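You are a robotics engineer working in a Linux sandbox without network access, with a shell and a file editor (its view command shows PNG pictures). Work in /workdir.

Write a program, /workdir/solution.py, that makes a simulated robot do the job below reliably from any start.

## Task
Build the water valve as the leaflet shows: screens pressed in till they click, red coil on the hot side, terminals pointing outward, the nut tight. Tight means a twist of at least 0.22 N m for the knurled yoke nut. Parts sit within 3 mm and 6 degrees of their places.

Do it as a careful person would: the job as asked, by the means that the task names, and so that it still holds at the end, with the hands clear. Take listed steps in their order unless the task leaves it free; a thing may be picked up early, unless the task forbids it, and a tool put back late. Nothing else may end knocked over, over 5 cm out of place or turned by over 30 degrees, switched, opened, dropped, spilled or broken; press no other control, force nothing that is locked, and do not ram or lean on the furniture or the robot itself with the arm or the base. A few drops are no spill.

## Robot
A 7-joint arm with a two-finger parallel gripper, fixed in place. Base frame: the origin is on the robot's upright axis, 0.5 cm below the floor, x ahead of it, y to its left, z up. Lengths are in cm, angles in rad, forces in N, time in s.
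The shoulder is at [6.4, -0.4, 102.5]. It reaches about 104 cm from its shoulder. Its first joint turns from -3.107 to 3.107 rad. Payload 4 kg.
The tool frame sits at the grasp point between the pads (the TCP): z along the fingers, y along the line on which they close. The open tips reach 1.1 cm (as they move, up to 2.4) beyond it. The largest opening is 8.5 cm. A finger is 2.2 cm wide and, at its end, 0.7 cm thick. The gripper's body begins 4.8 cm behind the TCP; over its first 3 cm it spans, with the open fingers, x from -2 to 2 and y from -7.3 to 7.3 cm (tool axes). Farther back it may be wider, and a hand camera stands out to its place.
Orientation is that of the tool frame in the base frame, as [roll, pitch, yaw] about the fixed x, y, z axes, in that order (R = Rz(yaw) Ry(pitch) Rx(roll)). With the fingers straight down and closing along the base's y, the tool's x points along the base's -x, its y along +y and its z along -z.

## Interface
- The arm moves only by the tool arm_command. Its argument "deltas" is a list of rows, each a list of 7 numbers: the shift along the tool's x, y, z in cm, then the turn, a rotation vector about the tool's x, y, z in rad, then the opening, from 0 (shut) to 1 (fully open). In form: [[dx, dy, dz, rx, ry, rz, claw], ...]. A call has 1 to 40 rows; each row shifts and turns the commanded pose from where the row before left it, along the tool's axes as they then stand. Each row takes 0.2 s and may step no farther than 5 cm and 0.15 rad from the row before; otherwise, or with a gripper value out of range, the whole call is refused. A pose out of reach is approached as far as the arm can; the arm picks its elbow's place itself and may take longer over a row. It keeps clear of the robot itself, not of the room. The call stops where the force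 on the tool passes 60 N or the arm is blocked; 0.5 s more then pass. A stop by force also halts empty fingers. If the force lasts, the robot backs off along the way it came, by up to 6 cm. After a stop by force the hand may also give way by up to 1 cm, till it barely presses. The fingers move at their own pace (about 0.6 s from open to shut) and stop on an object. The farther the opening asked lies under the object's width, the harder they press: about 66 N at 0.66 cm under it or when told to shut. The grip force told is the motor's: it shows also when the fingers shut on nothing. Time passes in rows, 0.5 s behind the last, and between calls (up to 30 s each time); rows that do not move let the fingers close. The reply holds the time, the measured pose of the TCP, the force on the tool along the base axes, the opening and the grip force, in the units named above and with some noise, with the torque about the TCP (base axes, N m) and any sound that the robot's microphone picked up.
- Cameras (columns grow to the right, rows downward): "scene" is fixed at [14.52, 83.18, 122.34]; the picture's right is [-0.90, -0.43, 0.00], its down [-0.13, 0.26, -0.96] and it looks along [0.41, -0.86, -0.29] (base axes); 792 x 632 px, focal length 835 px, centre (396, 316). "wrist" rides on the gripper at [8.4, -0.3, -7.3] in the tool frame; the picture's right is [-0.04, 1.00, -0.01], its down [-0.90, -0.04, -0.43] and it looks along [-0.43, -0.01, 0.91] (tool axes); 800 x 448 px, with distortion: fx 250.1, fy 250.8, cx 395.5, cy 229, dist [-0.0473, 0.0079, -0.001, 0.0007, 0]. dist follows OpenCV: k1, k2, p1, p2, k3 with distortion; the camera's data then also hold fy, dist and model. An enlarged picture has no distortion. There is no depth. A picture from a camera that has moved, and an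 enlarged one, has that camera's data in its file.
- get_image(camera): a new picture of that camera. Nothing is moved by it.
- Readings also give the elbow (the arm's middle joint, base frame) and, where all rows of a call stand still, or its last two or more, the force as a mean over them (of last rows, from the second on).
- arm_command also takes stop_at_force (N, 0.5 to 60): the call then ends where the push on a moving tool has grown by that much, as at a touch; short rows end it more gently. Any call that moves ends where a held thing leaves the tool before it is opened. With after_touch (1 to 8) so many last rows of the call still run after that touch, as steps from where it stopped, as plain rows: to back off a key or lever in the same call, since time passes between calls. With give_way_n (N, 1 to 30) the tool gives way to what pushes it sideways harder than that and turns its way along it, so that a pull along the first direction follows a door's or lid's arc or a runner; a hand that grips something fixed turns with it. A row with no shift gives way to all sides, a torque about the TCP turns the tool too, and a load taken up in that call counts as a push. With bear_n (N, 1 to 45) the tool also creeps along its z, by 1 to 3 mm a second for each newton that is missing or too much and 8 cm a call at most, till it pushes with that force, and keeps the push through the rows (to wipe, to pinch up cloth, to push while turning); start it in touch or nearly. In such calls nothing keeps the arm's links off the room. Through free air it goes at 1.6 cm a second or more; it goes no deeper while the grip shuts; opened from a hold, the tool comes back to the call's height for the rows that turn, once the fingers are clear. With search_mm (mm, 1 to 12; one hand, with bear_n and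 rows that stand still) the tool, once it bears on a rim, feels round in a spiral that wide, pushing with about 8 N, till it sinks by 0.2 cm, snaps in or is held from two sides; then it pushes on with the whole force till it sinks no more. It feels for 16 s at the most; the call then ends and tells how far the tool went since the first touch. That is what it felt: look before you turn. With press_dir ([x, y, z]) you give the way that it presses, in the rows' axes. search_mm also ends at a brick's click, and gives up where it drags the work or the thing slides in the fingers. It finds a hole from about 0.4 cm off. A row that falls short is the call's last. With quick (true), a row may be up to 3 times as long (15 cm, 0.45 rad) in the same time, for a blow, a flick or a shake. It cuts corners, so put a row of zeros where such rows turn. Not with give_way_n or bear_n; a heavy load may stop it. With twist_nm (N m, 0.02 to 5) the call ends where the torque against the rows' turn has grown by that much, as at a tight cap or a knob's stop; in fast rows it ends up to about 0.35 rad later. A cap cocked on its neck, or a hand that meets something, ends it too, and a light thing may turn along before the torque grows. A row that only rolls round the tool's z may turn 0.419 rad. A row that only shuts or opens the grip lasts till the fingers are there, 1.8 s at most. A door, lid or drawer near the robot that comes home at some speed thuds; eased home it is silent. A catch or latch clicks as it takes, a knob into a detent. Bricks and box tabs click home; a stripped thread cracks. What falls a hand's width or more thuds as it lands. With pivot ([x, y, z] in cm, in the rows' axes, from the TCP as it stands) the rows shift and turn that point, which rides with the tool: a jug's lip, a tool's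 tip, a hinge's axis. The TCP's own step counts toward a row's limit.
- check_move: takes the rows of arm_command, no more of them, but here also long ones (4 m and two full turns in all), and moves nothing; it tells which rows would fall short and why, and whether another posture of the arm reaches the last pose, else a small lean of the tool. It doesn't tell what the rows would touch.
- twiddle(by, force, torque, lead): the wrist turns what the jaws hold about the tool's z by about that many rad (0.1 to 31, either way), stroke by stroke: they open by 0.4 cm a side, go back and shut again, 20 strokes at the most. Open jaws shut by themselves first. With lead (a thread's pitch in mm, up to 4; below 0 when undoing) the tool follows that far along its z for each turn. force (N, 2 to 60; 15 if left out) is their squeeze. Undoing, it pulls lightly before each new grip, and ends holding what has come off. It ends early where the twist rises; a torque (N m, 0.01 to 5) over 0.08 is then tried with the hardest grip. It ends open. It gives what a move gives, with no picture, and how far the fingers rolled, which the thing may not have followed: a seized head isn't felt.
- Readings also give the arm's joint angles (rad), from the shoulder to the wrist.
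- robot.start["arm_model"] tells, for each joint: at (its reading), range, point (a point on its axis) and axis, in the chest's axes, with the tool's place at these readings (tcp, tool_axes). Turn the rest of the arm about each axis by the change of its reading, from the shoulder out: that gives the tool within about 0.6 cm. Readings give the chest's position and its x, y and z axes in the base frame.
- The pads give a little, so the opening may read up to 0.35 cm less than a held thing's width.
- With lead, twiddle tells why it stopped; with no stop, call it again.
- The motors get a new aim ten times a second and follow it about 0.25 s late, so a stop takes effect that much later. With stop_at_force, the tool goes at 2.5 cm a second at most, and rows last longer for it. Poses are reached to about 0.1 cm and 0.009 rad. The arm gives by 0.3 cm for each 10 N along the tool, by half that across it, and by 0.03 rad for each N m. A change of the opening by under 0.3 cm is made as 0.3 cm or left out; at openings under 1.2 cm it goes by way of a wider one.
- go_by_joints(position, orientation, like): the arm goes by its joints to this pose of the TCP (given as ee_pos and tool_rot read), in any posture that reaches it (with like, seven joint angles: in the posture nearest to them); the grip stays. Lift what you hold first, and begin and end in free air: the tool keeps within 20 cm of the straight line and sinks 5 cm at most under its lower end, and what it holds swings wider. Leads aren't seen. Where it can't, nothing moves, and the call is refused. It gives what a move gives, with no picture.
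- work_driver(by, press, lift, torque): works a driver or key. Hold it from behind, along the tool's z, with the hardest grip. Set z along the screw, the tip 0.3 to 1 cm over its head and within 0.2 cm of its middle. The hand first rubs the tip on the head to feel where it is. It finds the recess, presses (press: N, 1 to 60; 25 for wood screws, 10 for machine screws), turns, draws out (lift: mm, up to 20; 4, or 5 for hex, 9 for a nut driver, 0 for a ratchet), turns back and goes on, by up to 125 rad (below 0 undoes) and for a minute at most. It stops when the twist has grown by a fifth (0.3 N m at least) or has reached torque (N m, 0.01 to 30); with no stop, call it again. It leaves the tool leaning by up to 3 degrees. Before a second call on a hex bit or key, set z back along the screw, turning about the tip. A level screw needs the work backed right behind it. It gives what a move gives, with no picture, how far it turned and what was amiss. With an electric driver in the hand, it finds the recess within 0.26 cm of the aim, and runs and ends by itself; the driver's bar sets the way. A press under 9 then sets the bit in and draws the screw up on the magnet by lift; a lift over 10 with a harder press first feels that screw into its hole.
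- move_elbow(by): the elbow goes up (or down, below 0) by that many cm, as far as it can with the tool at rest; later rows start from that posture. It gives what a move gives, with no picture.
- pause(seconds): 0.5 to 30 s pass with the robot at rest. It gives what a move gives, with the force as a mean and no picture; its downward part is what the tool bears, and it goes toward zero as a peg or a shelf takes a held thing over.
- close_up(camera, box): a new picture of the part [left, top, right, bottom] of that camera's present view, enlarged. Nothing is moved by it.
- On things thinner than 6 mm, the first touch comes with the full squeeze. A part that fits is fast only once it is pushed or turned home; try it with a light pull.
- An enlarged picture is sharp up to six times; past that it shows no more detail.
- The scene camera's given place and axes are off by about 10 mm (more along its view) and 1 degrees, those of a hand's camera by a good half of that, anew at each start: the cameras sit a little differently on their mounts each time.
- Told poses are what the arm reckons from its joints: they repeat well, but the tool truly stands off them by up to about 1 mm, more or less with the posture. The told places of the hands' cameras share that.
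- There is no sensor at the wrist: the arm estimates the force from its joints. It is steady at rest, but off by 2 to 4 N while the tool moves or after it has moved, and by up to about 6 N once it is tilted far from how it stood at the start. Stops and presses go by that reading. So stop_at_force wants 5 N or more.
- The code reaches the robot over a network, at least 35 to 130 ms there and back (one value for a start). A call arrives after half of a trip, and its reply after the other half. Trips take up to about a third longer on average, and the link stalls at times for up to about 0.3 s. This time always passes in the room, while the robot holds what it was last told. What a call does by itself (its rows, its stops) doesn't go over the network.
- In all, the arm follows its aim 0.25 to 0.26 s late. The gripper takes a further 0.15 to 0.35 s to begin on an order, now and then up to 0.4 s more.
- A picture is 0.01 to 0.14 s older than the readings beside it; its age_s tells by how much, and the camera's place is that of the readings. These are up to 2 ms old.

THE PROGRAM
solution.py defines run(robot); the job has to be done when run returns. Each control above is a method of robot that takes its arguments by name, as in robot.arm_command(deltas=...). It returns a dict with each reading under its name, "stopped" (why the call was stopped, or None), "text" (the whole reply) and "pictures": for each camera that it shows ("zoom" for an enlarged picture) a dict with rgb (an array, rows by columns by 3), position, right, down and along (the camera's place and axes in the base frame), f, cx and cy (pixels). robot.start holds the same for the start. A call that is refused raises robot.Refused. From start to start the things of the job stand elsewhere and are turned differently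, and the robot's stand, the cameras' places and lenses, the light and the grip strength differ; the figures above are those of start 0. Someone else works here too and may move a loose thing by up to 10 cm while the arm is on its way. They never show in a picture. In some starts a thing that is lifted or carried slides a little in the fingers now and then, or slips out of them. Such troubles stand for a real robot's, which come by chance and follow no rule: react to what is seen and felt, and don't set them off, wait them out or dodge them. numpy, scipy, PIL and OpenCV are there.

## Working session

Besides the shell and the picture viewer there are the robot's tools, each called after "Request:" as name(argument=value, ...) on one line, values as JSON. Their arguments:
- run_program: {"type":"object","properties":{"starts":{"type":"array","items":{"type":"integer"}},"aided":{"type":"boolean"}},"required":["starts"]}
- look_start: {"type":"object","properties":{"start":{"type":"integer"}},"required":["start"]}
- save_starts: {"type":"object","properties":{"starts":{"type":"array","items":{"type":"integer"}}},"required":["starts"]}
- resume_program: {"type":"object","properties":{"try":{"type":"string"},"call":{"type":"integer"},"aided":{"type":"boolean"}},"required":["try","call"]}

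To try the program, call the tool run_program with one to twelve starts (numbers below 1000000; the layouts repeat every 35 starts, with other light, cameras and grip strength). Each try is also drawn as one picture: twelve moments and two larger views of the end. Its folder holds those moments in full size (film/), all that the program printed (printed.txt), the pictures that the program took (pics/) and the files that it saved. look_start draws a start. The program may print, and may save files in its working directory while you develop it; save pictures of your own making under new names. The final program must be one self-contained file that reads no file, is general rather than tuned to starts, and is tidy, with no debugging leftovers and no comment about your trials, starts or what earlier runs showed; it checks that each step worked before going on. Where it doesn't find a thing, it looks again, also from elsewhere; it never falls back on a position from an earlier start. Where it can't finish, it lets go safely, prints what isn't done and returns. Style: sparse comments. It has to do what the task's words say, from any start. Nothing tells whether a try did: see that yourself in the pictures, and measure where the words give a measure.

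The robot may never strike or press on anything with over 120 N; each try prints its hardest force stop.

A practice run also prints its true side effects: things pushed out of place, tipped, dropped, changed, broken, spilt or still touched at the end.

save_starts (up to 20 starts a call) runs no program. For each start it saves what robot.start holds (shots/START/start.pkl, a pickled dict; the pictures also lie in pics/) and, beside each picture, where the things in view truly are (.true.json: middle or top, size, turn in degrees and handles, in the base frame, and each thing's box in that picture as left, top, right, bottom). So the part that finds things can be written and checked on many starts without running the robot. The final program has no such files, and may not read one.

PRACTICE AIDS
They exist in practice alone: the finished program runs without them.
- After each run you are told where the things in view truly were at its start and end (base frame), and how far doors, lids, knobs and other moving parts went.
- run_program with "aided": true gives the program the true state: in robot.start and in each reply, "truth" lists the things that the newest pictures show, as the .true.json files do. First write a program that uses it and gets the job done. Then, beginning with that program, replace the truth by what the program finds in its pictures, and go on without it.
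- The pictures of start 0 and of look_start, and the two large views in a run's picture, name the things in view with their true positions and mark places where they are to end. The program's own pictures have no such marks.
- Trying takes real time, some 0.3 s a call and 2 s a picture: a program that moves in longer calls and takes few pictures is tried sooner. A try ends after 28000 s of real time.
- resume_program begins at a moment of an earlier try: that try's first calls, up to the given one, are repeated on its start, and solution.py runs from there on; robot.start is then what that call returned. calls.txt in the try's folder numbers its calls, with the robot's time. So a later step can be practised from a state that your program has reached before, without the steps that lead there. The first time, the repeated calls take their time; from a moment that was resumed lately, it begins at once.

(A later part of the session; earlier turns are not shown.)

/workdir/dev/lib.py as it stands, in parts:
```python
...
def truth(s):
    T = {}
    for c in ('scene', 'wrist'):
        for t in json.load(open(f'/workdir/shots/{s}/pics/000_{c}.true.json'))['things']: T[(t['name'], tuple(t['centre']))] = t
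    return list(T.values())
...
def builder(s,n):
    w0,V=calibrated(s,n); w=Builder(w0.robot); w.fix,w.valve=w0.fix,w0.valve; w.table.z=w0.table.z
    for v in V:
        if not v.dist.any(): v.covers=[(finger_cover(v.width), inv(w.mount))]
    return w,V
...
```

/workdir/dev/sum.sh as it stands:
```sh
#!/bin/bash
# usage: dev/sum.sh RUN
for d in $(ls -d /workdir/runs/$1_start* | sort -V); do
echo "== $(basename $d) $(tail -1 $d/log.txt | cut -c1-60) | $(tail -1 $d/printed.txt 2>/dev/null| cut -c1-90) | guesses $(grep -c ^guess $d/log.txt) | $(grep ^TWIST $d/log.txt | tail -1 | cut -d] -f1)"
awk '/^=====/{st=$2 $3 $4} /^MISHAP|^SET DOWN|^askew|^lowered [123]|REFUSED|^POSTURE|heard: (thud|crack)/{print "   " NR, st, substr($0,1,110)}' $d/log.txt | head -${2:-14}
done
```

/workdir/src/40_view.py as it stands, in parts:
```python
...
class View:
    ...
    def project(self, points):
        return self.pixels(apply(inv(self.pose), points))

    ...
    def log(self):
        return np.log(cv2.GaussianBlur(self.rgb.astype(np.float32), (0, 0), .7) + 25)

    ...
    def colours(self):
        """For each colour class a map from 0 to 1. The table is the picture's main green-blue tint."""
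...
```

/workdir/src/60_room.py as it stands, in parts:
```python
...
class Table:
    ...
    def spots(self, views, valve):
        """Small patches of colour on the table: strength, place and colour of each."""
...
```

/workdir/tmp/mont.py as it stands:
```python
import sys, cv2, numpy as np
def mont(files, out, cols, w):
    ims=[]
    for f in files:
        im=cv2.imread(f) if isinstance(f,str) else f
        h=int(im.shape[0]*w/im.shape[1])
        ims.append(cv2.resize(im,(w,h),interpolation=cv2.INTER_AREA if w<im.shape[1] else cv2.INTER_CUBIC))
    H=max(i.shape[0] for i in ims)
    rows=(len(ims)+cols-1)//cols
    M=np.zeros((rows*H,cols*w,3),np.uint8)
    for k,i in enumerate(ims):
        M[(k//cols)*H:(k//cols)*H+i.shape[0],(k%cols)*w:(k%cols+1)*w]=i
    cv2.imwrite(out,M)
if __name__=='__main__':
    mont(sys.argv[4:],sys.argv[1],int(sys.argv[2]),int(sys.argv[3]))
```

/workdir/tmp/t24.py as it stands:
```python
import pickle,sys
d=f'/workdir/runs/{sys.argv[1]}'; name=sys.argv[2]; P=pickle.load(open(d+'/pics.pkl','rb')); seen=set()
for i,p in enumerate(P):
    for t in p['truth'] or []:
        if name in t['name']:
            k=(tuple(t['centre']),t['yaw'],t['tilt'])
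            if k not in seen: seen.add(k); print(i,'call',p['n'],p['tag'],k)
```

```bash
cd /workdir; sed -i 's/|^lowered \[123\]/|^lowered 3/; s/|^POSTURE|heard: (thud|crack)/|heard: (pop|crack)/; s/substr(\$0,1,110)/substr($0,1,75)/' dev/sum.sh; dev/sum.sh 016 19 | sed 's/stopped in row/row/; s/None//'
```

```text
== 016_start10 END real 1632 cpu 118 pics 234 MB 341 |  | guesses 17 | TWIST [0.37 0.41 0.49
   242 ('diaphragm',-1) MISHAP INJECTED diaphragm 12 19 [-9.714  0.328 13.167]
   243 ('diaphragm',-1) MISHAP the diaphragm slipped out of the fingers
   253 ('diaphragm',-1)the askew? diaphragm8:0.56@[69.3 -0.1 86.2] [-0.067 -0.111  0.456]
   298 ('diaphragm',-1) MISHAP the fingers met something beside the diaphragm
   314 ('diaphragm',-1) MISHAP the fingers met something beside the diaphragm
   338 ('diaphragm',-1) SET DOWN diaphragm0:0.00@[46.  28.  84.2] -0.57 [ 0.366 -0.884 -0.291] [ 0.
   352 ('diaphragm',-1) MISHAP the diaphragm is not where it was
   400 ('diaphragm',-1) SET DOWN diaphragm6:0.00@[ 46.  -26.   83.7] -0.6 [ 0.362  0.874 -0.323] [0
   522 ('guide',1) MISHAP INJECTED guide 8 12 [-6.757  4.198 13.517]
   523 ('guide',1) MISHAP the guide slipped out of the fingers
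   533 ('guide',1)the askew? guide11:0.45@[68.9  6.4 87.5] [-0.426  0.217 -0.294]
   591 ('guide',1) SET DOWN guide6:0.00@[46.  28.  85.2] -1.79 [ 0.368 -0.889 -0.271] [ 0.104 
   653 ('guide',-1) MISHAP INJECTED guide 12 25 [-18.958   8.353  13.537]
   654 ('guide',-1) MISHAP the guide slipped out of the fingers
   704 ('guide',-1) SET DOWN guide0:0.00@[50.   2.  84.5] -3.92 [-0.367  0.886 -0.284] [-0.109 
   792 ('bluecoil',-1) MISHAP INJECTED blue coil 21 24 [-1.428 -6.02  13.457]
   793 ('bluecoil',-1) MISHAP the blue coil slipped out of the fingers
   803 ('bluecoil',-1) askew? blue coil10:0.35@[69.4 -0.3 89.1] [ 0.018 -0.24   0.867]
   891 ('yoke',0) MISHAP INJECTED yoke 9 15 [ 1.238  7.672 13.037]
== 016_start11 END real 2700 cpu 202 pics 352 MB 334 | Stopped: no good grip on the blue coil. Not done: blue coil, yoke, nut | guesses 57 | 
   153 ('screen',1) MISHAP INJECTED no press
   158 ('screen',1) MISHAP the screen does not seem to sit right
   227 ('diaphragm',1) MISHAP INJECTED diaphragm 20 20 [-0.062  2.958  8.673]
   228 ('diaphragm',1) MISHAP the diaphragm slipped out of the fingers
   238 ('diaphragm',1)the askew? diaphragm20:0.86@[70.6  3.7 78.5] [ 0.094 -0.002  0.247]
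   263 ('diaphragm',1) SET DOWN diaphragm0:0.00@[ 52.  -16.   75.5] -3.94 [ 0.32   0.132 -0.938] [
   382 ('plunger',-1) MISHAP INJECTED plunger 6 17 [-4.351 18.868 14.903]
   383 ('plunger',-1) MISHAP the plunger slipped out of the fingers
   494 ('plunger',-1) MISHAP the plunger is not where it was
   562 ('plunger',-1) MISHAP the fingers did not close on the plunger
   609 ('plunger',-1) MISHAP the fingers did not close on the plunger
   668 ('plunger',-1) SET DOWN plunger17:0.00@[54. 24. 76.] -1.51 [ 0.366 -0.884 -0.291] [ 0.111 
   791 ('redcoil',1) MISHAP INJECTED red coil 11 15 [-1.509 -5.801 12.753]
   792 ('redcoil',1) MISHAP the red coil slipped out of the fingers
   802 ('redcoil',1) askew? red coil10:0.32@[70.4  3.6 81.3] [-0.086 -0.104  0.679]
   879 ('bluecoil',-1) MISHAP the blue coil is not where it was
   931 ('bluecoil',-1) MISHAP INJECTED blue coil 10 11 [ 0.452 -1.141 12.763]
   932 ('bluecoil',-1) MISHAP the blue coil slipped out of the fingers
   942 ('bluecoil',-1) askew? blue coil19:0.30@[70.2 -2.8 81.2] [ 0.308 -0.605  0.59 ]
== 016_start12 END real 1717 cpu 151 pics 276 MB 338 |  | guesses 84 | TWIST [0.32 0.44 0.31 0.41
   209 ('diaphragm',1) MISHAP INJECTED diaphragm 6 16 [-13.23    3.335  17.998]
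   210 ('diaphragm',1) MISHAP the diaphragm slipped out of the fingers
   293 ('diaphragm',-1) MISHAP row 4: the held thing left the tool; the commanded pose i
   439 ('guide',1) MISHAP INJECTED guide 10 14 [-4.556  1.621 14.858]
   440 ('guide',1) MISHAP the guide slipped out of the fingers
   450 ('guide',1)the askew? guide13:0.46@[66.3 17.7 73. ] [-0.378  0.291  0.296]
   471 ('guide',1)the askew? plunger7:0.90@[66.9 11.6 72.1] [-0.132  0.004  0.036]
   573 ('guide',1) SET DOWN guide0:0.00@[ 56.  -10.   69.8] -3.74 [-0.     0.992 -0.125] [0.  
   618 ('guide',-1) MISHAP the guide is not where it was
   671 ('guide',-1) SET DOWN guide0:0.00@[ 52.  -24.   69.8] -4.07 [-0.63  -0.63  -0.455] [-0.3
   749 ('bluecoil',-1) MISHAP INJECTED blue coil 4 11 [-10.993   9.889  12.928]
   750 ('bluecoil',-1) MISHAP the blue coil slipped out of the fingers
   867 ('nut',0) MISHAP INJECTED nut 8 12 [-7.49   6.336 13.208]
   868 ('nut',0) MISHAP the nut slipped out of the fingers
   883 ('nut',0)the askew? nut25:0.27@[67.3 14.3 77.2] [ 0.437 -0.219  1.615]
   969 ('nut',0) MISHAP the nut is not where it was
   1061 ('nut',0) SET DOWN nut0:0.00@[56.  32.  68.6] -4.01 [ 0.682 -0.682 -0.265] [ 0.187 -0
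   1063 ('nut',0) MISHAP row 28: the held thing left the tool; the commanded pose 
   1115 ('nut',0) SET DOWN nut90:0.00@[54.  34.  68.8] 8.43 [-0.     0.497 -0.868] [-0.    -0
== 016_start13 END real 1465 cpu 289 pics 343 MB 335 | Stopped: the diaphragm was not found. Not done: diaphragm, plunger, guide, guide, red coil | guesses 427 | 
   153 ('screen',1) MISHAP INJECTED no press
   158 ('screen',1) MISHAP the screen does not seem to sit right
   196 ('screen',-1) MISHAP INJECTED screen 19 20 [-5.075 -2.674 13.006]
   197 ('screen',-1) MISHAP the screen slipped out of the fingers
   207 ('screen',-1)the askew? screen25:0.68@[66.5  0.7 79.3] [ 0.149 -0.184  0.066]
   353 ('plunger',-1) MISHAP INJECTED plunger 18 19 [-0.05  -2.828 12.726]
   354 ('plunger',-1) MISHAP the plunger slipped out of the fingers
   391 ('guide',1) MISHAP INJECTED guide 17 19 [ 0.098  2.95  18.016]
   392 ('guide',1) MISHAP the guide slipped out of the fingers
   402 ('guide',1)the askew? guide25:0.35@[72.4  7.  79.6] [ 0.592  0.743 -0.11 ]
   423 ('guide',1)the askew? diaphragm26:0.36@[72.1  6.5 78.1] [0.303 0.259 0.42 ]
   547 ('diaphragm',1) MISHAP the diaphragm was not found
   557 ('diaphragm',1)the askew? diaphragm10:0.44@[71.7  6.4 78.1] [-0.018  0.106  0.408]
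   679 ('diaphragm',1) MISHAP the diaphragm was not found
   689 ('diaphragm',1)the askew? diaphragm27:0.36@[72.   6.5 77.9] [0.273 0.17  0.238]
   809 ('diaphragm',1) MISHAP the diaphragm was not found
   819 ('diaphragm',1)the askew? diaphragm30:0.34@[71.6  6.5 77.8] [-0.198  0.215  0.125]
   909 ('diaphragm',1) MISHAP the diaphragm was not found
   919 ('diaphragm',1)the askew? diaphragm26:0.31@[72.1  6.6 78.2] [0.296 0.305 0.51 ]
== 016_start17 END real 1426 cpu 542 pics 240 MB 337 | Stopped: no good grip on the screen. Not done: screen, diaphragm, diaphragm, plunger, plun | guesses 178 | 
   161 ('screen',1) MISHAP the screen is not where it was
   171 ('screen',1)the askew? screen28:0.53@[67.1 -1.8 87.8] [0.06  0.306 0.008]
   250 ('screen',1) MISHAP INJECTED no press
   255 ('screen',1) MISHAP the screen does not seem to sit right
   322 ('screen',-1) MISHAP the screen was not found
   332 ('screen',-1)the askew? screen26:0.53@[66.2 -8.2 87.9] [-0.223 -0.281  0.118]
   386 ('screen',-1) MISHAP the screen is not where it was
   396 ('screen',-1)the askew? screen27:0.52@[66.2 -8.1 87.9] [-0.269 -0.255  0.119]
   444 ('screen',-1) MISHAP the screen was not found
   454 ('screen',-1)the askew? screen4:0.54@[66.4 -8.  88. ] [-0.039 -0.108  0.206]
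   502 ('screen',-1) MISHAP the screen was not found
   512 ('screen',-1)the askew? screen6:0.52@[66.4 -8.  88. ] [-0.052 -0.145  0.214]
   560 ('screen',-1) MISHAP the screen was not found
   570 ('screen',-1)the askew? screen29:0.52@[66.2 -8.2 87.8] [-0.224 -0.29   0.052]
   618 ('screen',-1) MISHAP the screen was not found
   628 ('screen',-1)the askew? screen27:0.52@[66.2 -8.2 87.9] [-0.246 -0.278  0.151]
   676 ('screen',-1) MISHAP the screen was not found
   686 ('screen',-1)the askew? screen29:0.52@[66.4 -8.3 87.9] [-0.026 -0.37   0.106]
   734 ('screen',-1) MISHAP the screen was not found
== 016_start18 END real 1750 cpu 145 pics 229 MB 334 |  | guesses 106 | TWIST [0.28 0.38 0.37 0.39 0.56
   229 ('diaphragm',1) MISHAP INJECTED diaphragm 18 18 [0.029 2.609 9.057]
   230 ('diaphragm',1) MISHAP the diaphragm slipped out of the fingers
   240 ('diaphragm',1)the askew? diaphragm33:0.83@[66.  11.2 70.1] [-0.111 -0.186  0.252]
   257 ('diaphragm',1) SET DOWN diaphragm0:0.00@[ 52.  -16.   66.9] -3.82 [ 0.    -0.55  -0.835] [
   379 ('plunger',-1) MISHAP INJECTED plunger 9 17 [ 0.151  8.031 17.897]
   380 ('plunger',-1) MISHAP the plunger slipped out of the fingers
   390 ('plunger',-1)the askew? plunger22:0.56@[66.5  6.  71.2] [-0.184 -0.132 -0.037]
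   739 ('nut',0) MISHAP the nut came off the stud
   754 ('nut',0)the askew? nut16:0.25@[66.4  8.4 74.8] [ 0.061 -0.361 -0.334]
   857 ('nut',0) SET DOWN nut80:0.00@[54.  24.  67.8] 8.48 [ 0.346 -0.835 -0.429] [ 0.164 -0
   879 ('nut',0) MISHAP the fingers met something beside the nut
   895 ('nut',0) MISHAP the fingers met something beside the nut
   907 ('nut',0) MISHAP the nut is not where it was
   1010 ('nut',0) SET DOWN nut0:0.00@[48.  22.  67.3] -4.08 [-0.    -0.826 -0.564] [ 0.    -0
== 016_start21 END real 1705 cpu 125 pics 222 MB 337 |  | guesses 47 | TWIST [0.26 0.35 0.4  0.57
   335 ('guide',1) MISHAP INJECTED guide 18 24 [ 2.499 -0.42  17.888]
   336 ('guide',1) MISHAP the guide slipped out of the fingers
   346 ('guide',1)the askew? guide13:0.53@[58.   9.5 83.8] [-0.484  0.3   -0.165]
   435 ('guide',-1) SET DOWN guide0:0.00@[ 56.  -32.   80.6] -3.97 [ 0.645  0.645 -0.411] [0.29
   474 ('guide',-1) lowered 3 [0.04 0.01 1.58] [-2.4  0.1  0.1]
   490 ('guide',-1) lowered 3 [-0.04   0.03   1.559] [-3.6 -0.3  0.5]
   492 ('guide',-1) MISHAP the guide does not go in
   496 ('guide',-1)the SET DOWN guide0:0.00@[ 50.  -30.   80.6] -3.72 [-0.005 -0.013 -1.   ] [-0.3
   507 ('guide',-1)the askew? guide12:0.48@[58.7  2.  83.8] [-0.429 -0.289 -0.19 ]
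   630 ('yoke',0) MISHAP INJECTED yoke 15 16 [-0.57  -1.869 13.258]
   631 ('yoke',0) MISHAP the yoke slipped out of the fingers
   641 ('yoke',0)the askew? yoke12:0.51@[58.8  5.7 86.1] [ 0.062  0.026 -0.157]
   696 ('yoke',0) MISHAP the yoke is not where it was
   797 ('yoke',0) SET DOWN yoke69:0.00@[ 62. -14.  83.] 5.73 [ 0.377  0.909 -0.178] [0.068 0.
   813 ('yoke',0) MISHAP the yoke is not where it was
   881 ('nut',0) MISHAP the nut is not where it was
== 016_start22 END real 891 cpu 141 pics 249 MB 334 | Stopped: no good grip on the diaphragm. Not done: diaphragm, plunger, plunger, guide, guid | guesses 157 | 
   159 ('screen',1) MISHAP INJECTED no press
   164 ('screen',1) MISHAP the screen does not seem to sit right
   260 ('diaphragm',-1) MISHAP INJECTED diaphragm 13 27 [-15.364  11.408  17.869]
   261 ('diaphragm',-1) MISHAP the diaphragm slipped out of the fingers
   310 ('diaphragm',-1) MISHAP the fingers did not close on the diaphragm
   357 ('diaphragm',-1) MISHAP the fingers did not close on the diaphragm
   446 ('diaphragm',-1) MISHAP the fingers did not close on the diaphragm
   527 ('diaphragm',-1) MISHAP the diaphragm is not where it was
   602 ('diaphragm',-1) MISHAP the diaphragm was not found
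   612 ('diaphragm',-1)the askew? diaphragm6:0.42@[67.7  6.1 86. ] [-0.029 -0.086  0.551]
   681 ('diaphragm',-1) MISHAP the diaphragm was not found
   691 ('diaphragm',-1)the askew? diaphragm6:0.42@[67.6  6.1 86. ] [-0.043 -0.084  0.505]
   766 ('diaphragm',-1) MISHAP the diaphragm was not found
   776 ('diaphragm',-1)the askew? diaphragm6:0.43@[67.7  6.1 86. ] [-0.015 -0.097  0.519]
   844 ('diaphragm',-1) MISHAP the diaphragm was not found
   854 ('diaphragm',-1)the askew? diaphragm7:0.43@[67.7  6.1 86. ] [-0.017 -0.079  0.533]
== 016_start23 END real 1489 cpu 102 pics 218 MB 338 |  | guesses 51 | TWIST [0.31 0.19 0.46 0.43
   218 ('diaphragm',1) MISHAP INJECTED diaphragm 7 18 [-14.063  11.824  17.89 ]
   219 ('diaphragm',1) MISHAP the diaphragm slipped out of the fingers
   324 ('diaphragm',1) MISHAP the fingers met something beside the diaphragm
   348 ('diaphragm',1) SET DOWN diaphragm34:0.00@[34.  52.  71.4] 1.2 [ 0.887 -0.368 -0.279] [ 0.2
   499 ('guide',1) MISHAP INJECTED guide 4 9 [-2.618 14.077 13.02 ]
   500 ('guide',1) MISHAP the guide slipped out of the fingers
   549 ('guide',1) SET DOWN guide0:0.00@[36.  52.  72.6] -3.83 [ 0.909 -0.377 -0.179] [ 0.165 
   625 ('redcoil',1) MISHAP the fingers did not close on the red coil
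   677 ('redcoil',1) MISHAP INJECTED red coil 6 11 [ 5.865 14.695 12.88 ]
   678 ('redcoil',1) MISHAP the red coil slipped out of the fingers
   727 ('redcoil',1) SET DOWN red coil17:0.00@[36.  52.  71.7] -0.93 [ 0.884 -0.366 -0.292] [ 0.
   731 ('redcoil',1) MISHAP the red coil slipped out of the fingers
   843 ('yoke',0) MISHAP the yoke slipped out of the fingers
   898 ('yoke',0) MISHAP INJECTED yoke 11 11 [-0.017 -0.025 12.78 ]
   899 ('yoke',0) MISHAP the yoke slipped out of the fingers
== 016_start39 END real 1189 cpu 73 pics 141 MB 335 |  | guesses 13 | TWIST [0.36 0.36 0.4  0.42
   152 ('screen',1) MISHAP INJECTED screen 5 13 [-11.516  -6.87   12.958]
   153 ('screen',1) MISHAP the screen slipped out of the fingers
   205 ('screen',1) SET DOWN screen52:0.00@[ 58.  -14.   67.1] 3.11 [-0.324 -0.783 -0.531] [-0.
   224 ('screen',1) MISHAP the fingers did not close on the screen
   614 ('nut',0) SET DOWN nut0:0.00@[52.  38.  66.9] -3.64 [ 0.273  0.113 -0.955] [0.883 0.3
```

```bash
cd /workdir && grep -v '^#' runs/016_start17/log.txt | head -60 | cut -c1-190 | awk 'NR<22 || /SURVEY|close|MISHAP/'; cat > tmp/t25.py <<'EOF'
exec(open('/workdir/dev/lib.py').read())
w,V=builder(17,'016')
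W=[v for v in V[:45] if v.dist.any()][3:]
print(len(W))
sp=w.table.spots(W,w.valve)
for t in truth(17):
    print(t['name'],[(round(float(s),2),c) for s,p,c in sp if norm(p[:2]-t['centre'][:2])<2])
p=np.array([60.8,-24.2,83.3])
v=min(W,key=lambda v:norm(v.pose[:2,3]-p[:2])); u=v.project(p).astype(int)
a=v.rgb[:,:,::-1]; b=np.uint8(255*np.dstack([v.colours['grey'],v.colours['table'],v.colours['yellow']]))
print(v.rgb[u[1]-4:u[1]+5:2,u[0]-4:u[0]+5:2].reshape(5,-1), v.rgb[u[1]+20,u[0]])
cv2.imwrite('/workdir/tmp/a.png',np.hstack([a,b]))
EOF
python3 tmp/t25.py
```

```text
calibrate [-0.085  0.003 -0.886 -0.005  0.005  0.   ] [0.973 0.984] 82.580711016451 [0.913 0.883 0.916]
calibrate [-0.089 -0.055 -0.66  -0.004  0.004  0.003] [0.972 0.985] 82.36777552340136 [0.914 0.879 0.915 0.972 0.985]
calibrate [-0.048 -0.079 -0.847 -0.006  0.004 -0.   ] [0.975 0.988] 82.45834416835665 [0.912 0.889 0.917 0.861 0.865]
calibrate [-0.105 -0.066 -0.668 -0.005  0.005  0.001] [0.971 0.988] 82.41106250894906 [0.906 0.881 0.918 0.869 0.861 0.971 0.985 0.988 0.963]
hot 1
guess [73.61  26.81  82.411] [blue coil0:0.89@[73.2 27.  83.7], blue coil180:0.81@[73.2 27.  83.6], blue coil90:0.72@[73.1 27.  83.7]]
guess [53.61  36.01  82.411] [red coil0:0.89@[53.2 35.5 83.7], red coil180:0.81@[53.2 35.5 83.6], red coil90:0.68@[53.2 35.5 83.7]]
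guess [55.61   1.21  82.411] [nut0:0.88@[55.5  1.1 83.6], nut180:0.64@[55.7  1.1 83.6], diaphragm0:0.44@[55.7  0.7 83.3]]
guess [60.81  18.01  82.411] [guide0:0.97@[60.9 18.  85.1], screen0:0.58@[60.9 18.  83.4], screen90:0.52@[61.3 17.8 83.4]]
guess [60.41  -7.59  82.411] [guide0:0.97@[60.4 -7.7 85.1], screen0:0.56@[60.3 -7.8 83.4], screen121:0.51@[60.7 -7.6 83. ]]
guess [ 66.41  -15.59   82.411] [diaphragm180:0.88@[ 66.5 -15.6  83.3], diaphragm0:0.88@[ 66.6 -15.6  83.3], diaphragm109:0.59@[ 67.  -15.6  83.2]]
guess [ 52.41  -36.39   82.411] [diaphragm109:0.36@[ 51.1 -35.8  83.2], diaphragm0:0.31@[ 53.4 -36.3  83.3], diaphragm180:0.29@[ 51.3 -34.5  83.3]]
guess [ 52.81  -36.39   82.411] [yoke0:0.94@[ 52.1 -35.4  82.9], yoke180:0.86@[ 52.1 -35.4  82.9], rack0:0.67@[ 52.1 -35.   83.1]]
guess [ 60.81  -23.99   82.411] [plunger0:0.73@[ 60.9 -23.6  83.8], plunger90:0.36@[ 61.3 -23.7  82.7], rack0:0.20@[ 58.7 -24.2  83.1]]
guess [63.21  40.81  82.411] [plunger0:0.56@[62.5 41.2 83.8], plunger90:0.40@[63.4 40.8 82.7], rack0:0.34@[62.7 38.7 83.1]]
guess [75.61  12.01  82.411] [rack0:1.00@[76.  11.1 83.1], plunger90:0.46@[74.1 14.2 82.7], plunger0:0.43@[73.1 13.6 83.8]]
close rack0:1.00@[76.  11.1 83.1] -> [rack0:0.88@[76.1 11.1 83. ]] rack1:0.88@[76.1 11.1 83. ]
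in rack plunger0:0.76@[77.1  9.2 84.1]
in rack plunger0:0.79@[75.  13.  84.1]
guess [63.21  40.81  82.411] [diaphragm0:0.92@[63.2 40.8 83.3], diaphragm180:0.87@[63.1 40.8 83.3], diaphragm109:0.54@[63.7 40.7 83.2]]
guess [ 53.21  -26.79   82.411] [screen0:0.87@[ 53.2 -26.8  83.4], screen121:0.63@[ 53.7 -26.8  83. ], screen90:0.41@[ 53.5 -26.5  83.4]]
SURVEY [blue coil0:0.89@[73.2 27.  83.7], red coil0:0.89@[53.2 35.5 83.7], nut0:0.88@[55.5  1.1 83.6], guide0:0.97@[60.9 18.  85.1], guide0:0.97@[60.4 -7.7 85.1], diaphragm180:0.88@[ 66.5 -1
close screen90:0.56@[66.1 -1.7 83.8] -> [screen90:0.30@[66.  -1.8 83.8], screen100:0.28@[64.7 -1.7 83.8], screen89:0.13@[64.7 -2.  83.7]] screen84:0.37@[65.9 -1.8 83.8]
MISHAP the screen is not where it was
32
diaphragm [(0.52, 'black'), (0.59, 'grey')]
plunger [(0.45, 'black'), (0.99, 'grey')]
plunger guide [(0.6, 'yellow'), (0.23, 'black'), (0.3, 'grey')]
red coil [(0.92, 'red'), (0.24, 'black'), (0.33, 'grey')]
diaphragm [(0.45, 'black'), (0.52, 'grey')]
plunger [(0.45, 'black'), (0.99, 'grey')]
plunger guide [(0.57, 'yellow'), (0.36, 'black'), (0.44, 'grey')]
blue coil [(0.96, 'blue'), (0.14, 'black'), (0.17, 'grey')]
coil yoke [(0.49, 'black'), (0.9, 'grey')]
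inlet screen [(0.39, 'yellow'), (0.33, 'black'), (0.4, 'grey')]
inlet screen [(0.23, 'yellow'), (0.29, 'black'), (0.57, 'grey')]
knurled yoke nut [(0.69, 'black'), (0.86, 'grey')]
[[ 96 103  89  98  91  64 114 103  72 116 112  89  94 108 100]
 [120 117  90 130 119  80 110 102  69 108 100  80 115 117 101]
 [120 115  92 135 126  88 131 122  87  96  89  73 123 123 105]
 [125 124 102 128 118  82 149 139  93 117 110  81 126 130 113]
 [114 125 112 137 135 108 150 144 107 131 134 110  97 118 112]] [ 87 124 133]
```

View /workdir/tmp/a.png

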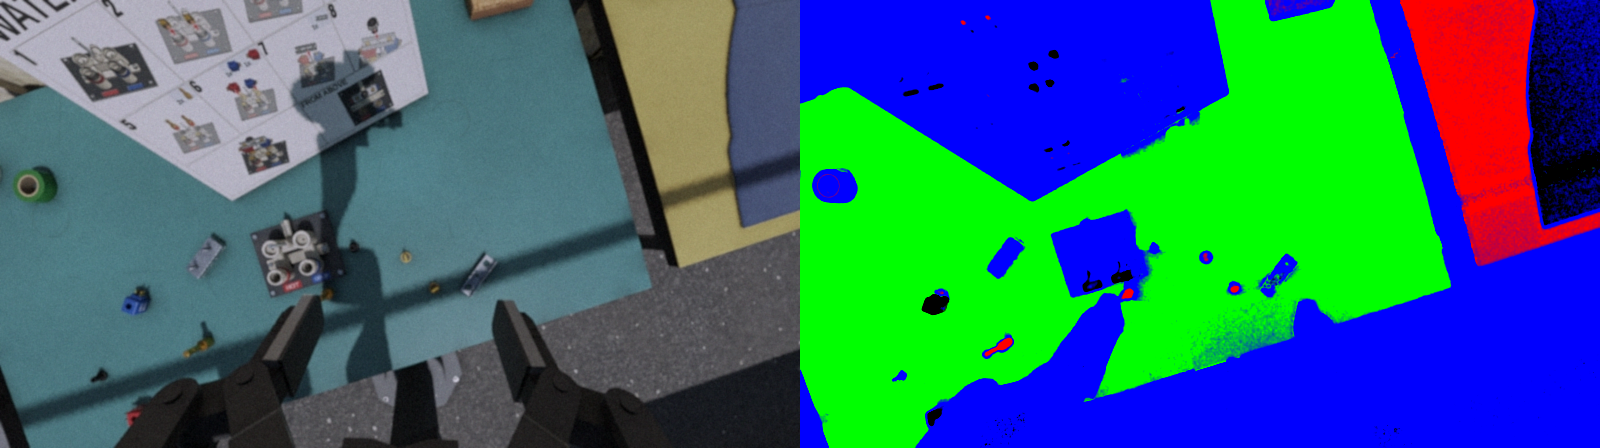

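```bash
cd /workdir && sed -n 700,742p runs/016_start18/log.txt | cut -c1-235 | grep -v -E '^(seated|well)'; python3 tmp/t24.py 016_start18 nut | head -8
```

```text
close nut0:0.91@[63.3 37.3 67.3] -> [nut0:0.80@[63.2 37.3 67.3], nut0:0.80@[63.2 37.3 67.3], nut67:0.35@[63.4 36.6 67.7]] nut1:0.79@[63.2 37.3 67.3]
grip nut0:0.80@[63.2 37.3 67.3] cost 0.0 0.0 w 2.4906889584168077 z [ 0.  0. -1.] x [0.838 0.546 0.   ]
# 485 arm_com 2  870.5 [63.15, 37.23, 73.8] F [-1.2, 1.7, 1.2] Tz 0.06 w 4.03 0.0 q7 0.101 el 117
# 486 arm_com 15 {'stop_at_force': 8} 874.2 [63.19, 37.21, 69.77] F [0.1, 2.2, 0.7] Tz 0.12 w 4.08 0.3 q7 0.103 el 115
# 487 arm_com 2  875.2 [63.29, 37.34, 69.84] F [-0.5, 2.6, 0.1] Tz 0.1 w 4.03 0.0 q7 0.101 el 115
# 488 arm_com 2  876.2 [63.14, 37.29, 69.83] F [-1.0, 1.9, 0.0] Tz -0.09 w 4.03 0.0 q7 0.101 el 115
# 489 arm_com 2  877.2 [63.27, 37.28, 69.89] F [-1.4, 1.8, 0.0] Tz -0.1 w 4.08 0.0 q7 0.101 el 115
# 490 arm_com 2  878.8 [63.26, 37.28, 69.89] F [-1.3, 1.8, 0.0] Tz -0.1 w 2.48 93.2 q7 0.101 el 115
grasp nut 2.48 2.49 93.2
# 491 arm_com 6  880.6 [63.26, 37.34, 71.49] F [-0.8, 0.9, 0.0] Tz 0.04 w 2.48 93.3 q7 0.099 el 116
# 492 arm_com 4  882.0 [63.28, 37.28, 75.5] F [0.5, 0.8, 0.9] Tz -0.01 w 2.48 92.6 q7 0.096 el 118
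# 493 arm_com 16  885.9 [66.33, 8.74, 80.73] F [0.4, 0.8, 0.8] Tz 0.08 w 2.48 93.3 q7 1.543 el 127
# 494 PIC 152 close_up nut
in hand 0.87 [-0.069 -0.002  0.018] [ 0.    -0.003  0.   ]
# 495 arm_com 5 {'stop_at_force': 8} 887.7 [66.34, 8.85, 78.94] F [-1.4, 0.2, 1.7] Tz 0.08 w 2.48 93.0 q7 1.538 el 127
# 496 arm_com 2  888.7 [66.35, 8.85, 79.21] F [-2.1, 0.3, 1.0] Tz 0.07 w 2.48 93.3 q7 1.538 el 127
# 497 arm_com 2  889.7 [66.33, 8.85, 79.05] F [-1.9, 0.0, 0.7] Tz 0.03 w 2.48 93.5 q7 1.538 el 127
# 498 arm_com 2  890.7 [66.39, 8.85, 79.16] F [-2.2, 0.3, 0.2] Tz 0.09 w 2.48 93.0 q7 1.538 el 127
# 499 arm_com 10 {'stop_at_force': 7} 892.7 [66.36, 8.77, 78.47] F [0.2, 0.8, -3.5] Tz 0.09 w 2.48 93.4 q7 1.539 el 126 stopped in row 7: the force on the tool changed by as much as was asked; the commanded pose now lies on the row's l
lowered 0 [-0.017 -0.079 -0.043] [ 0.2  0.8 -3.5]
# 500 twiddle 0 {'by': 25, 'force': 20, 'torque': 0.5, 'lead': 1.25} 916.9 [66.31, 9.18, 78.65] F [0.1, 1.4, -0.6] Tz 0.12 w 0.0 77.0 q7 -0.03 el 126 fingers rolled: 4.887 strokes: 2 stopped: the grip shut on nothing
# 501 PIC 153 close_up nut
# 502 arm_com 6  918.9 [66.28, 9.17, 83.15] F [0.2, 0.1, 1.5] Tz -0.02 w 0.0 77.6 q7 -0.042 el 128
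# 503 arm_com 11  921.8 [66.4, 8.75, 86.14] F [0.3, 1.0, 1.3] Tz -0.13 w 5.52 0.3 q7 1.141 el 130
# 504 PIC 154 close_up nut
# 505 arm_com 11  924.9 [66.36, 8.79, 86.12] F [-0.4, 0.6, 0.4] Tz 0.11 w 5.52 0.1 q7 2.299 el 129
# 506 PIC 155 close_up nut
MISHAP the nut came off the stud
===== ('nut', 0) the nut came off the stud
# 507 arm_com 3  926.4 [66.36, 8.79, 86.08] F [-0.3, 0.5, 0.5] Tz 0.13 w 5.52 0.1 q7 2.297 el 129
# 508 arm_com 2  927.8 [66.36, 8.79, 86.08] F [-0.4, 0.6, 0.4] Tz 0.13 w 6.53 0.0 q7 2.297 el 129
0 call 3  ((63.2, 37.2, 67.3), 38.0, 0)
152 call 494 nut ((66.3, 8.7, 78.1), 103.0, 0)
188 call 589 nut ((54.3, 23.8, 67.2), -155.0, 90)
192 call 610 nut ((54.9, 29.6, 67.2), -171.0, 90)
222 call 685 nut ((48.0, 22.2, 67.3), -105.0, 0)
224 call 698 nut ((66.5, 8.9, 78.0), -41.0, 0)
225 call 703 nut ((66.4, 8.7, 75.6), 49.0, 0)
226 call 706 nut ((66.4, 8.7, 75.4), 159.0, 0)
```

```bash
cd /workdir && cat > tmp/t27.py <<'EOF'
import glob,re,sys
for d in sorted(sum((glob.glob(f'/workdir/runs/{r}_start*') for r in sys.argv[1:]),[])):
    L=open(d+'/log.txt').read().split('\n'); out=[]; on=False
    for i,l in enumerate(L):
        if l.startswith('grasp nut'): on=True; out.append('|')
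        if not on: continue
        if l.startswith('lowered'): out.append('low'+re.findall(r'-?[\d.]+',l.split(']')[0])[-1]+('s' if 'stopped' in L[i-1] else '')+' F'+l.split('[')[-1].replace(']','').split()[-1]); z=float(L[i-1].split('] F')[0].split()[-1])
        if ' twiddle ' in l:
            z2=float(l.split('] F')[0].split()[-1]); out.append('tw%.0f dz%.2f'%(float(l.split('rolled: ')[1].split()[0]),z2-z))
        if l.startswith('NUT'): out.append('h%.2f'%float(l.split()[1]))
    if out: print(d[14:],*out[:14])
EOF
python3 tmp/t27.py 014 015 016
```

```text
014_start0 | low-0.102 F4.5 tw17 dz-0.17 h0.32 tw17 dz-0.41 h0.05 tw2 dz-0.46 h0.02
014_start1 | | low-0.081 F2.9 tw17 dz-0.25 h0.29 tw15 dz-0.50 h0.10
014_start2 | low-0.076 F3.7 tw17 dz-0.18 h0.40 tw17 dz-0.40 h0.09 tw4 dz-0.47 h0.02
014_start3 | low0.048s F1.8 tw17 dz-0.31 h0.53 tw17 dz-0.43 h0.27 tw11 dz-0.59 h0.05 tw2 dz-0.71 h0.06 tw0 dz-0.77 h0.03
014_start4 | | low-0.035 F1.2 tw17 dz-0.19 h0.40 tw17 dz-0.42 h0.09 tw2 dz-0.80 h0.05 | tw0 dz-0.43 h0.12 tw0 dz-0.47 h0.04
014_start5 | low-0.067s F1.7 tw17 dz-0.30 h0.43 tw17 dz-0.43 h0.14 tw4 dz-0.46 h0.12
014_start6 | low0.003 F5.9 tw17 dz-0.20 h0.46 tw17 dz-0.46 h0.18 tw6 dz-0.50 h0.13
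014_start7 | low0.141s F2. tw18 dz-0.26 h0.46 tw17 dz-0.43 h0.18 tw7 dz-0.96 h0.06
014_start8 | low0.057s F0.5 tw17 dz-0.19 h0.51 tw17 dz-0.28 h0.20 tw10 dz-0.78 h0.02
014_start9 | low-0.196s F1.6 tw17 dz-0.18 h0.26 tw15 dz-0.24 h0.07
015_start15 | low0.03s F-0.4 tw17 dz-0.24 h0.41 tw17 dz-0.46 h0.15 tw5 dz-0.51 h0.05
015_start16 | low0.059s F-0.5 tw17 dz-0.42 h0.43 tw17 dz-0.63 h0.14 tw10 dz-0.85 h-0.02
015_start19 | low0.13s F0.2 tw17 dz-0.35 h0.48 tw17 dz-0.54 h0.25 tw11 dz-0.76 h0.10
015_start20 | low-0.07s F0.5 tw17 dz-0.17 h0.34 tw17 dz-0.48 h0.09 tw1 dz-0.57 h0.08
015_start26 | low0.027 F5.4 tw17 dz-0.24 h0.43 tw17 dz-0.35 h0.16 tw11 dz-0.85 h0.02
015_start27 | low0.095 F3.9 tw17 dz-0.26 h0.46 tw17 dz-0.52 h0.18 tw8 dz-0.71 h0.05
015_start29 | low-0.023 F5. tw17 dz-0.13 h0.39 tw17 dz-0.36 h0.14 tw3 dz-0.48 h0.08
015_start34 | low-0.115s F1.1 tw17 dz-0.26 h0.37 tw15 dz-0.42 h0.13
016_start10 | | low0.15 F7.6 tw17 dz-0.27 h0.57 tw17 dz-0.53 h0.28 tw12 dz-0.79 h0.10
016_start12 | | | | | low0.056s F0. tw17 dz-0.21 h0.39 tw17 dz-0.42 h0.14 tw5 dz-0.57 h0.05
016_start18 | low-0.043s F-3.5 tw5 dz0.18 | | | low0.13s F0.4 tw17 dz-0.36 h0.41 tw17 dz-0.58 h0.14 tw8 dz-0.56 h0.01
016_start21 | low-0.084 F1.8 tw18 dz-0.36 h0.36 tw16 dz-0.51 h0.08
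016_start23 | low-0.13 F4.6 tw17 dz-0.45 h0.15 tw17 dz-1.00 h-0.07
016_start39 | | low-0.031s F2.6 tw17 dz-0.16 h0.39 tw17 dz-0.39 h0.12 tw3 dz-0.76 h0.06
```

```bash
cd /workdir && sed -n 262,605p runs/016_start22/log.txt | grep -E '^(close|grasp|MISHAP)|^grip|^guess \[6[2-5]\.[0-9]* +(2[7-9]|3)' | cut -c1-215; python3 tmp/t24.py 016_start22 diaph | tail -4;  python3 tmp/t24.py 016_start22 guide | tail -4
```

```text
grip diaphragm109:0.78@[61.3 30.4 82.7] cost 5.89 5.89 w 1.2517736783463227 z [ 0.557 -0.09  -0.825] x [-0.815  0.132 -0.565]
close diaphragm109:0.78@[61.3 30.4 82.7] -> [diaphragm109:0.61@[61.3 30.5 82.7], diaphragm107:0.61@[61.3 30.5 82.7], diaphragm0:0.33@[61.6 30.  82.5]] diaphragm102:0.63@[61.3 30.5 82.7]
grip diaphragm109:0.61@[61.3 30.5 82.7] cost 5.75 5.09 w 1.2517736783463227 z [ 0.554 -0.109 -0.825] x [-0.81   0.159 -0.565]
grasp diaphragm 2.24 1.25 45.1
MISHAP the fingers did not close on the diaphragm
grip diaphragm109:0.76@[61.1 30.6 82.7] cost 6.1 6.1 w 1.2517736783463227 z [ 0.435  0.001 -0.9  ] x [-0.9   -0.002 -0.435]
close diaphragm109:0.76@[61.1 30.6 82.7] -> [diaphragm109:0.62@[61.1 30.6 82.6], diaphragm108:0.64@[61.1 30.6 82.6], diaphragm0:0.30@[61.5 30.2 82.4]] diaphragm107:0.66@[61.  30.6 82.6]
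grip diaphragm109:0.62@[61.1 30.6 82.6] cost 5.97 5.97 w 1.2517736783463227 z [ 0.564 -0.015 -0.825] x [-0.825  0.022 -0.565]
grasp diaphragm 0.61 1.25 0.0
MISHAP the fingers did not close on the diaphragm
guess [62.79  29.2   81.761] [diaphragm109:0.65@[62.9 29.4 82.7], diaphragm180:0.58@[62.9 29.5 82.6], diaphragm0:0.49@[63.  29.6 82.6]]
guess [65.001  3.164 82.149] [diaphragm111:0.30@[65.   2.2 82.9], diaphragm0:0.12@[63.3  4.7 83. ], diaphragm180:0.09@[62.   6.5 83. ]]
grip diaphragm109:0.65@[62.9 29.4 82.7] cost 16.62 7.67 w 1.2517736783463227 z [ 0.334  0.278 -0.9  ] x [-0.692 -0.576 -0.435]
close diaphragm109:0.65@[62.9 29.4 82.7] -> [diaphragm109:0.56@[62.8 29.4 82.6], diaphragm112:0.61@[62.7 29.4 82.6], diaphragm180:0.44@[63.  29.4 82.4]] diaphragm113:0.63@[62.8 29.4 82.6]
grip diaphragm112:0.61@[62.7 29.4 82.6] cost 14.69 8.04 w 1.2517736783463227 z [ 0.332  0.281 -0.9  ] x [-0.687 -0.582 -0.435]
grasp diaphragm 0.67 1.25 3.7
MISHAP the fingers did not close on the diaphragm
guess [65.001  3.164 82.149] [diaphragm111:0.29@[64.9  2.2 82.9], diaphragm0:0.12@[63.2  4.7 82.9], diaphragm180:0.07@[62.   6.4 83. ]]
grip diaphragm0:0.51@[59.6 16.8 82.2] cost 0.49 0.02 w 1.2517736783463227 z [ 0.  0. -1.] x [ 0.996 -0.089  0.   ]
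close diaphragm0:0.51@[59.6 16.8 82.2] -> [diaphragm0:0.25@[59.7 16.8 82.2], diaphragm0:0.33@[59.6 16.9 81.9], diaphragm109:0.18@[59.3 17.1 82.2]] diaphragm13:0.26@[59.7 16.7 82. ]
MISHAP the diaphragm is not where it was
guess [65.001  3.164 82.149] [diaphragm111:0.30@[64.9  2.2 82.9], diaphragm180:0.06@[62.   6.5 83. ], diaphragm0:0.02@[62.4  6.5 83. ]]
MISHAP the diaphragm was not found
73 call 203 diaphragm ((61.3, 30.3, 82.8), -131.0, 111)
88 call 243 diaphragm ((61.1, 30.6, 82.9), -133.0, 113)
103 call 281 diaphragm ((63.0, 29.7, 82.9), -68.0, 111)
126 call 338 diaphragm ((63.2, 29.7, 82.8), -68.0, 111)
0 call 5  ((48.5, 15.0, 84.4), -74.0, 0)
0 call 5  ((64.5, 27.9, 84.4), 180.0, 0)
126 call 338 diaphragm ((64.9, 28.0, 84.4), 178.0, 0)
```

```bash
cd /workdir && sed -n 244,430p runs/016_start10/log.txt | grep -E '^(close|grasp|MISHAP|SET|well)|^grip' | cut -c1-185 | sed 's/diaphragm/d/g'; python3 tmp/t24.py 016_start10 diaph | tail -7
```

```text
grip d109:0.75@[55.9  4.4 82.8] cost 7.51 7.13 w 2.3276858320166633 z [ 0.431 -0.418 -0.8  ] x [-0.777  0.279 -0.565]
close d109:0.75@[55.9  4.4 82.8] -> [d109:0.65@[55.9  4.4 82.7], d107:0.71@[55.9  4.4 82.7], d180:0.38@[56.2  4.7 82.5]] d106:0.71@[55.9  4.4 82.
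grip d107:0.71@[55.9  4.4 82.7] cost 7.37 6.91 w 2.3276858320166633 z [ 0.433 -0.416 -0.8  ] x [-0.778  0.275 -0.565]
MISHAP the fingers met something beside the d
grip d107:0.71@[55.9  4.4 82.7] cost 7.37 6.91 w 2.3276858320166633 z [ 0.433 -0.416 -0.8  ] x [-0.778  0.275 -0.565]
close d107:0.71@[55.9  4.4 82.7] -> [d107:0.70@[55.9  4.4 82.8], d107:0.70@[55.9  4.4 82.8], d179:0.41@[56.2  4.7 82.4]] d106:0.71@[55.9  4.4 82.
grip d107:0.70@[55.9  4.4 82.8] cost 7.38 6.91 w 2.3276858320166633 z [ 0.435 -0.414 -0.8  ] x [-0.779  0.272 -0.565]
MISHAP the fingers met something beside the d
grip d107:0.70@[55.9  4.4 82.8] cost 7.38 6.91 w 2.3276858320166633 z [ 0.435 -0.414 -0.8  ] x [-0.779  0.272 -0.565]
close d107:0.70@[55.9  4.4 82.8] -> [d107:0.69@[55.9  4.4 82.8], d107:0.70@[55.9  4.4 82.8], d178:0.36@[56.1  4.6 82.4]] d106:0.70@[55.9  4.4 82.
grip d107:0.69@[55.9  4.4 82.8] cost 7.37 6.91 w 2.3276858320166633 z [ 0.434 -0.415 -0.8  ] x [-0.779  0.273 -0.565]
grasp d 1.87 2.33 15.4
well held? 24.65 -0.15
SET DOWN d0:0.00@[46.  28.  84.2] -0.57 [ 0.366 -0.884 -0.291] [ 0.111 -0.269  0.957]
grip d1:0.00@[46.1 27.9 84.9] cost 0.09 0.09 w 1.2469745528660694 z [ 0.  0. -1.] x [0.82  0.572 0.   ]
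close d1:0.00@[46.1 27.9 84.9] -> [d1:0.23@[46.2 27.6 84.9], d180:0.32@[46.8 27.2 84.7], d109:0.32@[46.5 27.2 84.8]] d179:0.33@[46.9 27.2 84.7]
MISHAP the d is not where it was
grip d109:0.76@[45.5 26.1 82.8] cost 5.86 5.86 w 1.2469745528660694 z [ 0.084  0.558 -0.825] x [-0.122 -0.816 -0.565]
close d109:0.76@[45.5 26.1 82.8] -> [d109:0.63@[45.5 26.2 82.7], d111:0.71@[45.5 26.2 82.7], d180:0.37@[46.1 26.3 82.7]] d113:0.72@[45.5 26.2 82.
grip d111:0.71@[45.5 26.2 82.7] cost 6.58 6.58 w 2.3276858320166633 z [ 0.078  0.559 -0.825] x [-0.114 -0.817 -0.565]
grasp d 2.09 2.33 43.0
well held? 14.65 -0.15
SET DOWN d6:0.00@[ 46.  -26.   83.7] -0.6 [ 0.362  0.874 -0.323] [0.124 0.298 0.946]
grip d6:0.00@[ 46.  -26.   84.1] cost 0.15 0.15 w 1.2469745528660694 z [-0.022 -0.118 -0.993] x [ 0.983 -0.182  0.   ]
close d6:0.00@[ 46.  -26.   84.1] -> [d6:0.40@[ 46.  -26.4  84.1], d0:0.59@[ 45.7 -26.3  83.4], d179:0.39@[ 46.6 -26.3  84.1]] d0:0.91@[ 45.4 -26
grip d0:0.91@[ 45.4 -26.3  82.8] cost 0.01 0.01 w 1.2469745528660694 z [ 0.  0. -1.] x [ 0.832 -0.555  0.   ]
grasp d 0.86 1.25 47.9
well held? -0.09 -0.15
well held? -0.08 -0.15
69 call 189 diaphragm ((56.0, 4.1, 83.0), 79.0, 112)
92 call 262 diaphragm ((45.6, 26.3, 83.0), 168.0, 111)
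109 call 311 diaphragm ((45.4, -26.3, 82.7), -17.0, 0)
111 call 321 diaphragm ((69.2, 0.0, 88.5), -95.0, 0)
112 call 330 diaphragm ((69.3, 0.0, 85.7), -95.0, 0)
116 call 348 plunger ((69.3, 6.2, 85.7), 85.0, 0)
120 call 369 plunger ((69.3, -0.1, 85.7), -95.0, 0)
```

```bash
cd /workdir && sed -n 384,720p runs/016_start11/log.txt | grep -E '^(close|grasp|MISHAP|SET|well|seated|lowered)|^grip' | cut -c1-165 | sed 's/plunger/p/g'; python3 tmp/t24.py 016_start11 plunger | grep -v -E ' (77.2|guide|coil)' | sed -n 5,12p; echo; sed -n 380,520p runs/016_start18/log.txt | grep -E '^(close|grasp|MISHAP|SET|well|lowered|in hand)|^grip' | cut -c1-165 | sed 's/plunger/p/g' | head -9
```

```text
close rack0:1.01@[66.3 25.5 75.4] -> [rack0:0.95@[66.2 25.5 75.3]] rack0:0.94@[66.2 25.5 75.3]
grip p0:0.62@[96.5 40.3 76. ] cost 60.71 49.01 w 0.652808544645483 z [ 0.463  0.337 -0.819] x [0.754 0.336 0.565]
close p0:0.62@[96.5 40.3 76. ] -> [p0:0.34@[96.3 40.2 76.1], p0:0.34@[96.3 40.1 76.1], p91:0.22@[96.6 40.2 75.2]] p6:0.39@[96.3 40.1 76
MISHAP the p is not where it was
close rack0:1.01@[66.2 25.5 75.4] -> [rack0:0.93@[66.2 25.4 75.4]] rack2:0.92@[66.2 25.4 75.4]
grip p90:0.75@[66.4 18.8 75.1] cost 9.22 7.88 w 0.652808544645483 z [ 0.  0. -1.] x [0.869 0.494 0.   ]
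close p90:0.75@[66.4 18.8 75.1] -> [p90:0.70@[66.4 18.9 75.2], p90:0.78@[66.4 18.9 75.2], p0:0.35@[66.4 18.8 75.8]] p91:0.78@[66.4 18.9
grip p90:0.78@[66.4 18.9 75.2] cost 9.08 7.54 w 0.652808544645483 z [ 0.061 -0.103 -0.993] x [0.862 0.507 0.   ]
grasp p 0.0 0.65 78.3
MISHAP the fingers did not close on the p
grip p90:0.74@[66.4 19.  75.1] cost 8.8 7.48 w 0.652808544645483 z [ 0.  0. -1.] x [0.857 0.516 0.   ]
close p90:0.74@[66.4 19.  75.1] -> [p90:0.70@[66.6 19.  75.1], p90:0.70@[66.6 19.  75.1], p0:0.33@[66.6 18.9 75.9]] p90:0.70@[66.6 19. 
grip p90:0.70@[66.6 19.  75.1] cost 8.84 7.48 w 0.652808544645483 z [ 0.  0. -1.] x [0.855 0.518 0.   ]
grasp p 0.0 0.65 78.4
MISHAP the fingers did not close on the p
close rack0:1.02@[66.2 25.6 75.4] -> [rack0:0.93@[66.2 25.6 75.4]] rack2:0.92@[66.2 25.6 75.4]
grip p90:0.76@[66.4 19.4 75.1] cost 8.68 7.48 w 0.652808544645483 z [ 0.  0. -1.] x [0.865 0.501 0.   ]
close p90:0.76@[66.4 19.4 75.1] -> [p90:0.65@[66.5 19.4 75.1], p91:0.65@[66.5 19.4 75.1], p0:0.34@[66.5 19.3 76. ]] p90:0.64@[66.5 19.4
grip p90:0.65@[66.5 19.4 75.1] cost 8.59 7.48 w 0.652808544645483 z [ 0.  0. -1.] x [0.86  0.511 0.   ]
grasp p 0.65 0.65 87.5
well held? 36.67 -0.15
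SET DOWN p17:0.00@[54. 24. 76.] -1.51 [ 0.366 -0.884 -0.291] [ 0.111 -0.269  0.957]
grip p17:0.00@[54.1 24.  76. ] cost 0.52 0.52 w 0.652808544645483 z [-0.11   0.274 -0.955] x [ 0.355 -0.887 -0.296]
close p17:0.00@[54.1 24.  76. ] -> [p17:0.26@[54.3 23.5 75.9], p90:0.76@[54.5 22.8 75.2], p0:0.31@[54.5 22.9 76.1]] p90:0.75@[54.5 22.8
grip p90:0.76@[54.5 22.8 75.2] cost 4.47 4.43 w 0.652808544645483 z [ 0.212 -0.523 -0.825] x [-0.31   0.765 -0.565]
grasp p 0.65 0.65 87.2
well held? 1.19 -0.15
well held? 1.16 -0.15
lowered 0 [-0.019 -0.006  0.643] [-2.6  1.9 -1.8]
lowered 1 [ 0.001  0.034 -0.007] [-2.1  0.9  3. ]
seated? ('p', -1) 0.82 [ 0.006 -0.022 -0.003]
grip guide0:0.98@[58.4 -6.7 77.2] cost 0.0 0.0 w 1.1869246266281508 z [ 0.  0. -1.] x [ 0.992 -0.127  0.   ]
close guide0:0.98@[58.4 -6.7 77.2] -> [guide0:0.89@[58.5 -6.8 77.3]] guide0:0.89@[58.5 -6.8 77.3]
grip guide0:0.89@[58.5 -6.8 77.3] cost 0.0 0.0 w 1.1869246266281508 z [ 0.  0. -1.] x [ 0.992 -0.127  0.   ]
84 call 266 plunger ((70.5, 3.8, 79.4), 136.0, 0)
87 call 284 plunger ((66.4, 19.0, 75.1), 120.0, 90)
144 call 403 plunger ((66.5, 19.1, 75.1), 124.0, 90)
145 call 405 plunger ((66.2, 25.6, 75.4), -114.0, 0)
159 call 441 plunger ((66.4, 19.5, 75.1), 121.0, 90)
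177 call 488 plunger ((54.5, 22.9, 75.1), 22.0, 90)
177 call 488 plunger ((66.1, 25.7, 75.4), -115.0, 0)
179 call 502 plunger ((70.0, -2.1, 82.3), -25.0, 1)

MISHAP the p slipped out of the fingers
close rack0:1.00@[65.3 23.3 66.8] -> [rack0:0.94@[65.3 23.4 66.7]] rack1:0.94@[65.3 23.4 66.7]
grip p90:0.66@[51.8 18.3 66.4] cost 5.32 4.82 w 0.5870909687696761 z [-0.055 -0.562 -0.825] x [ 0.081  0.821 -0.565]
close p90:0.66@[51.8 18.3 66.4] -> [p90:0.75@[51.8 18.3 66.3], p89:0.73@[51.8 18.3 66.3], p0:0.35@[52.  19.2 67.7]] p88:0.73@[51.8 18.3
grip p90:0.75@[51.8 18.3 66.3] cost 6.04 5.62 w 0.5870909687696761 z [-0.057 -0.562 -0.825] x [ 0.083  0.821 -0.565]
```

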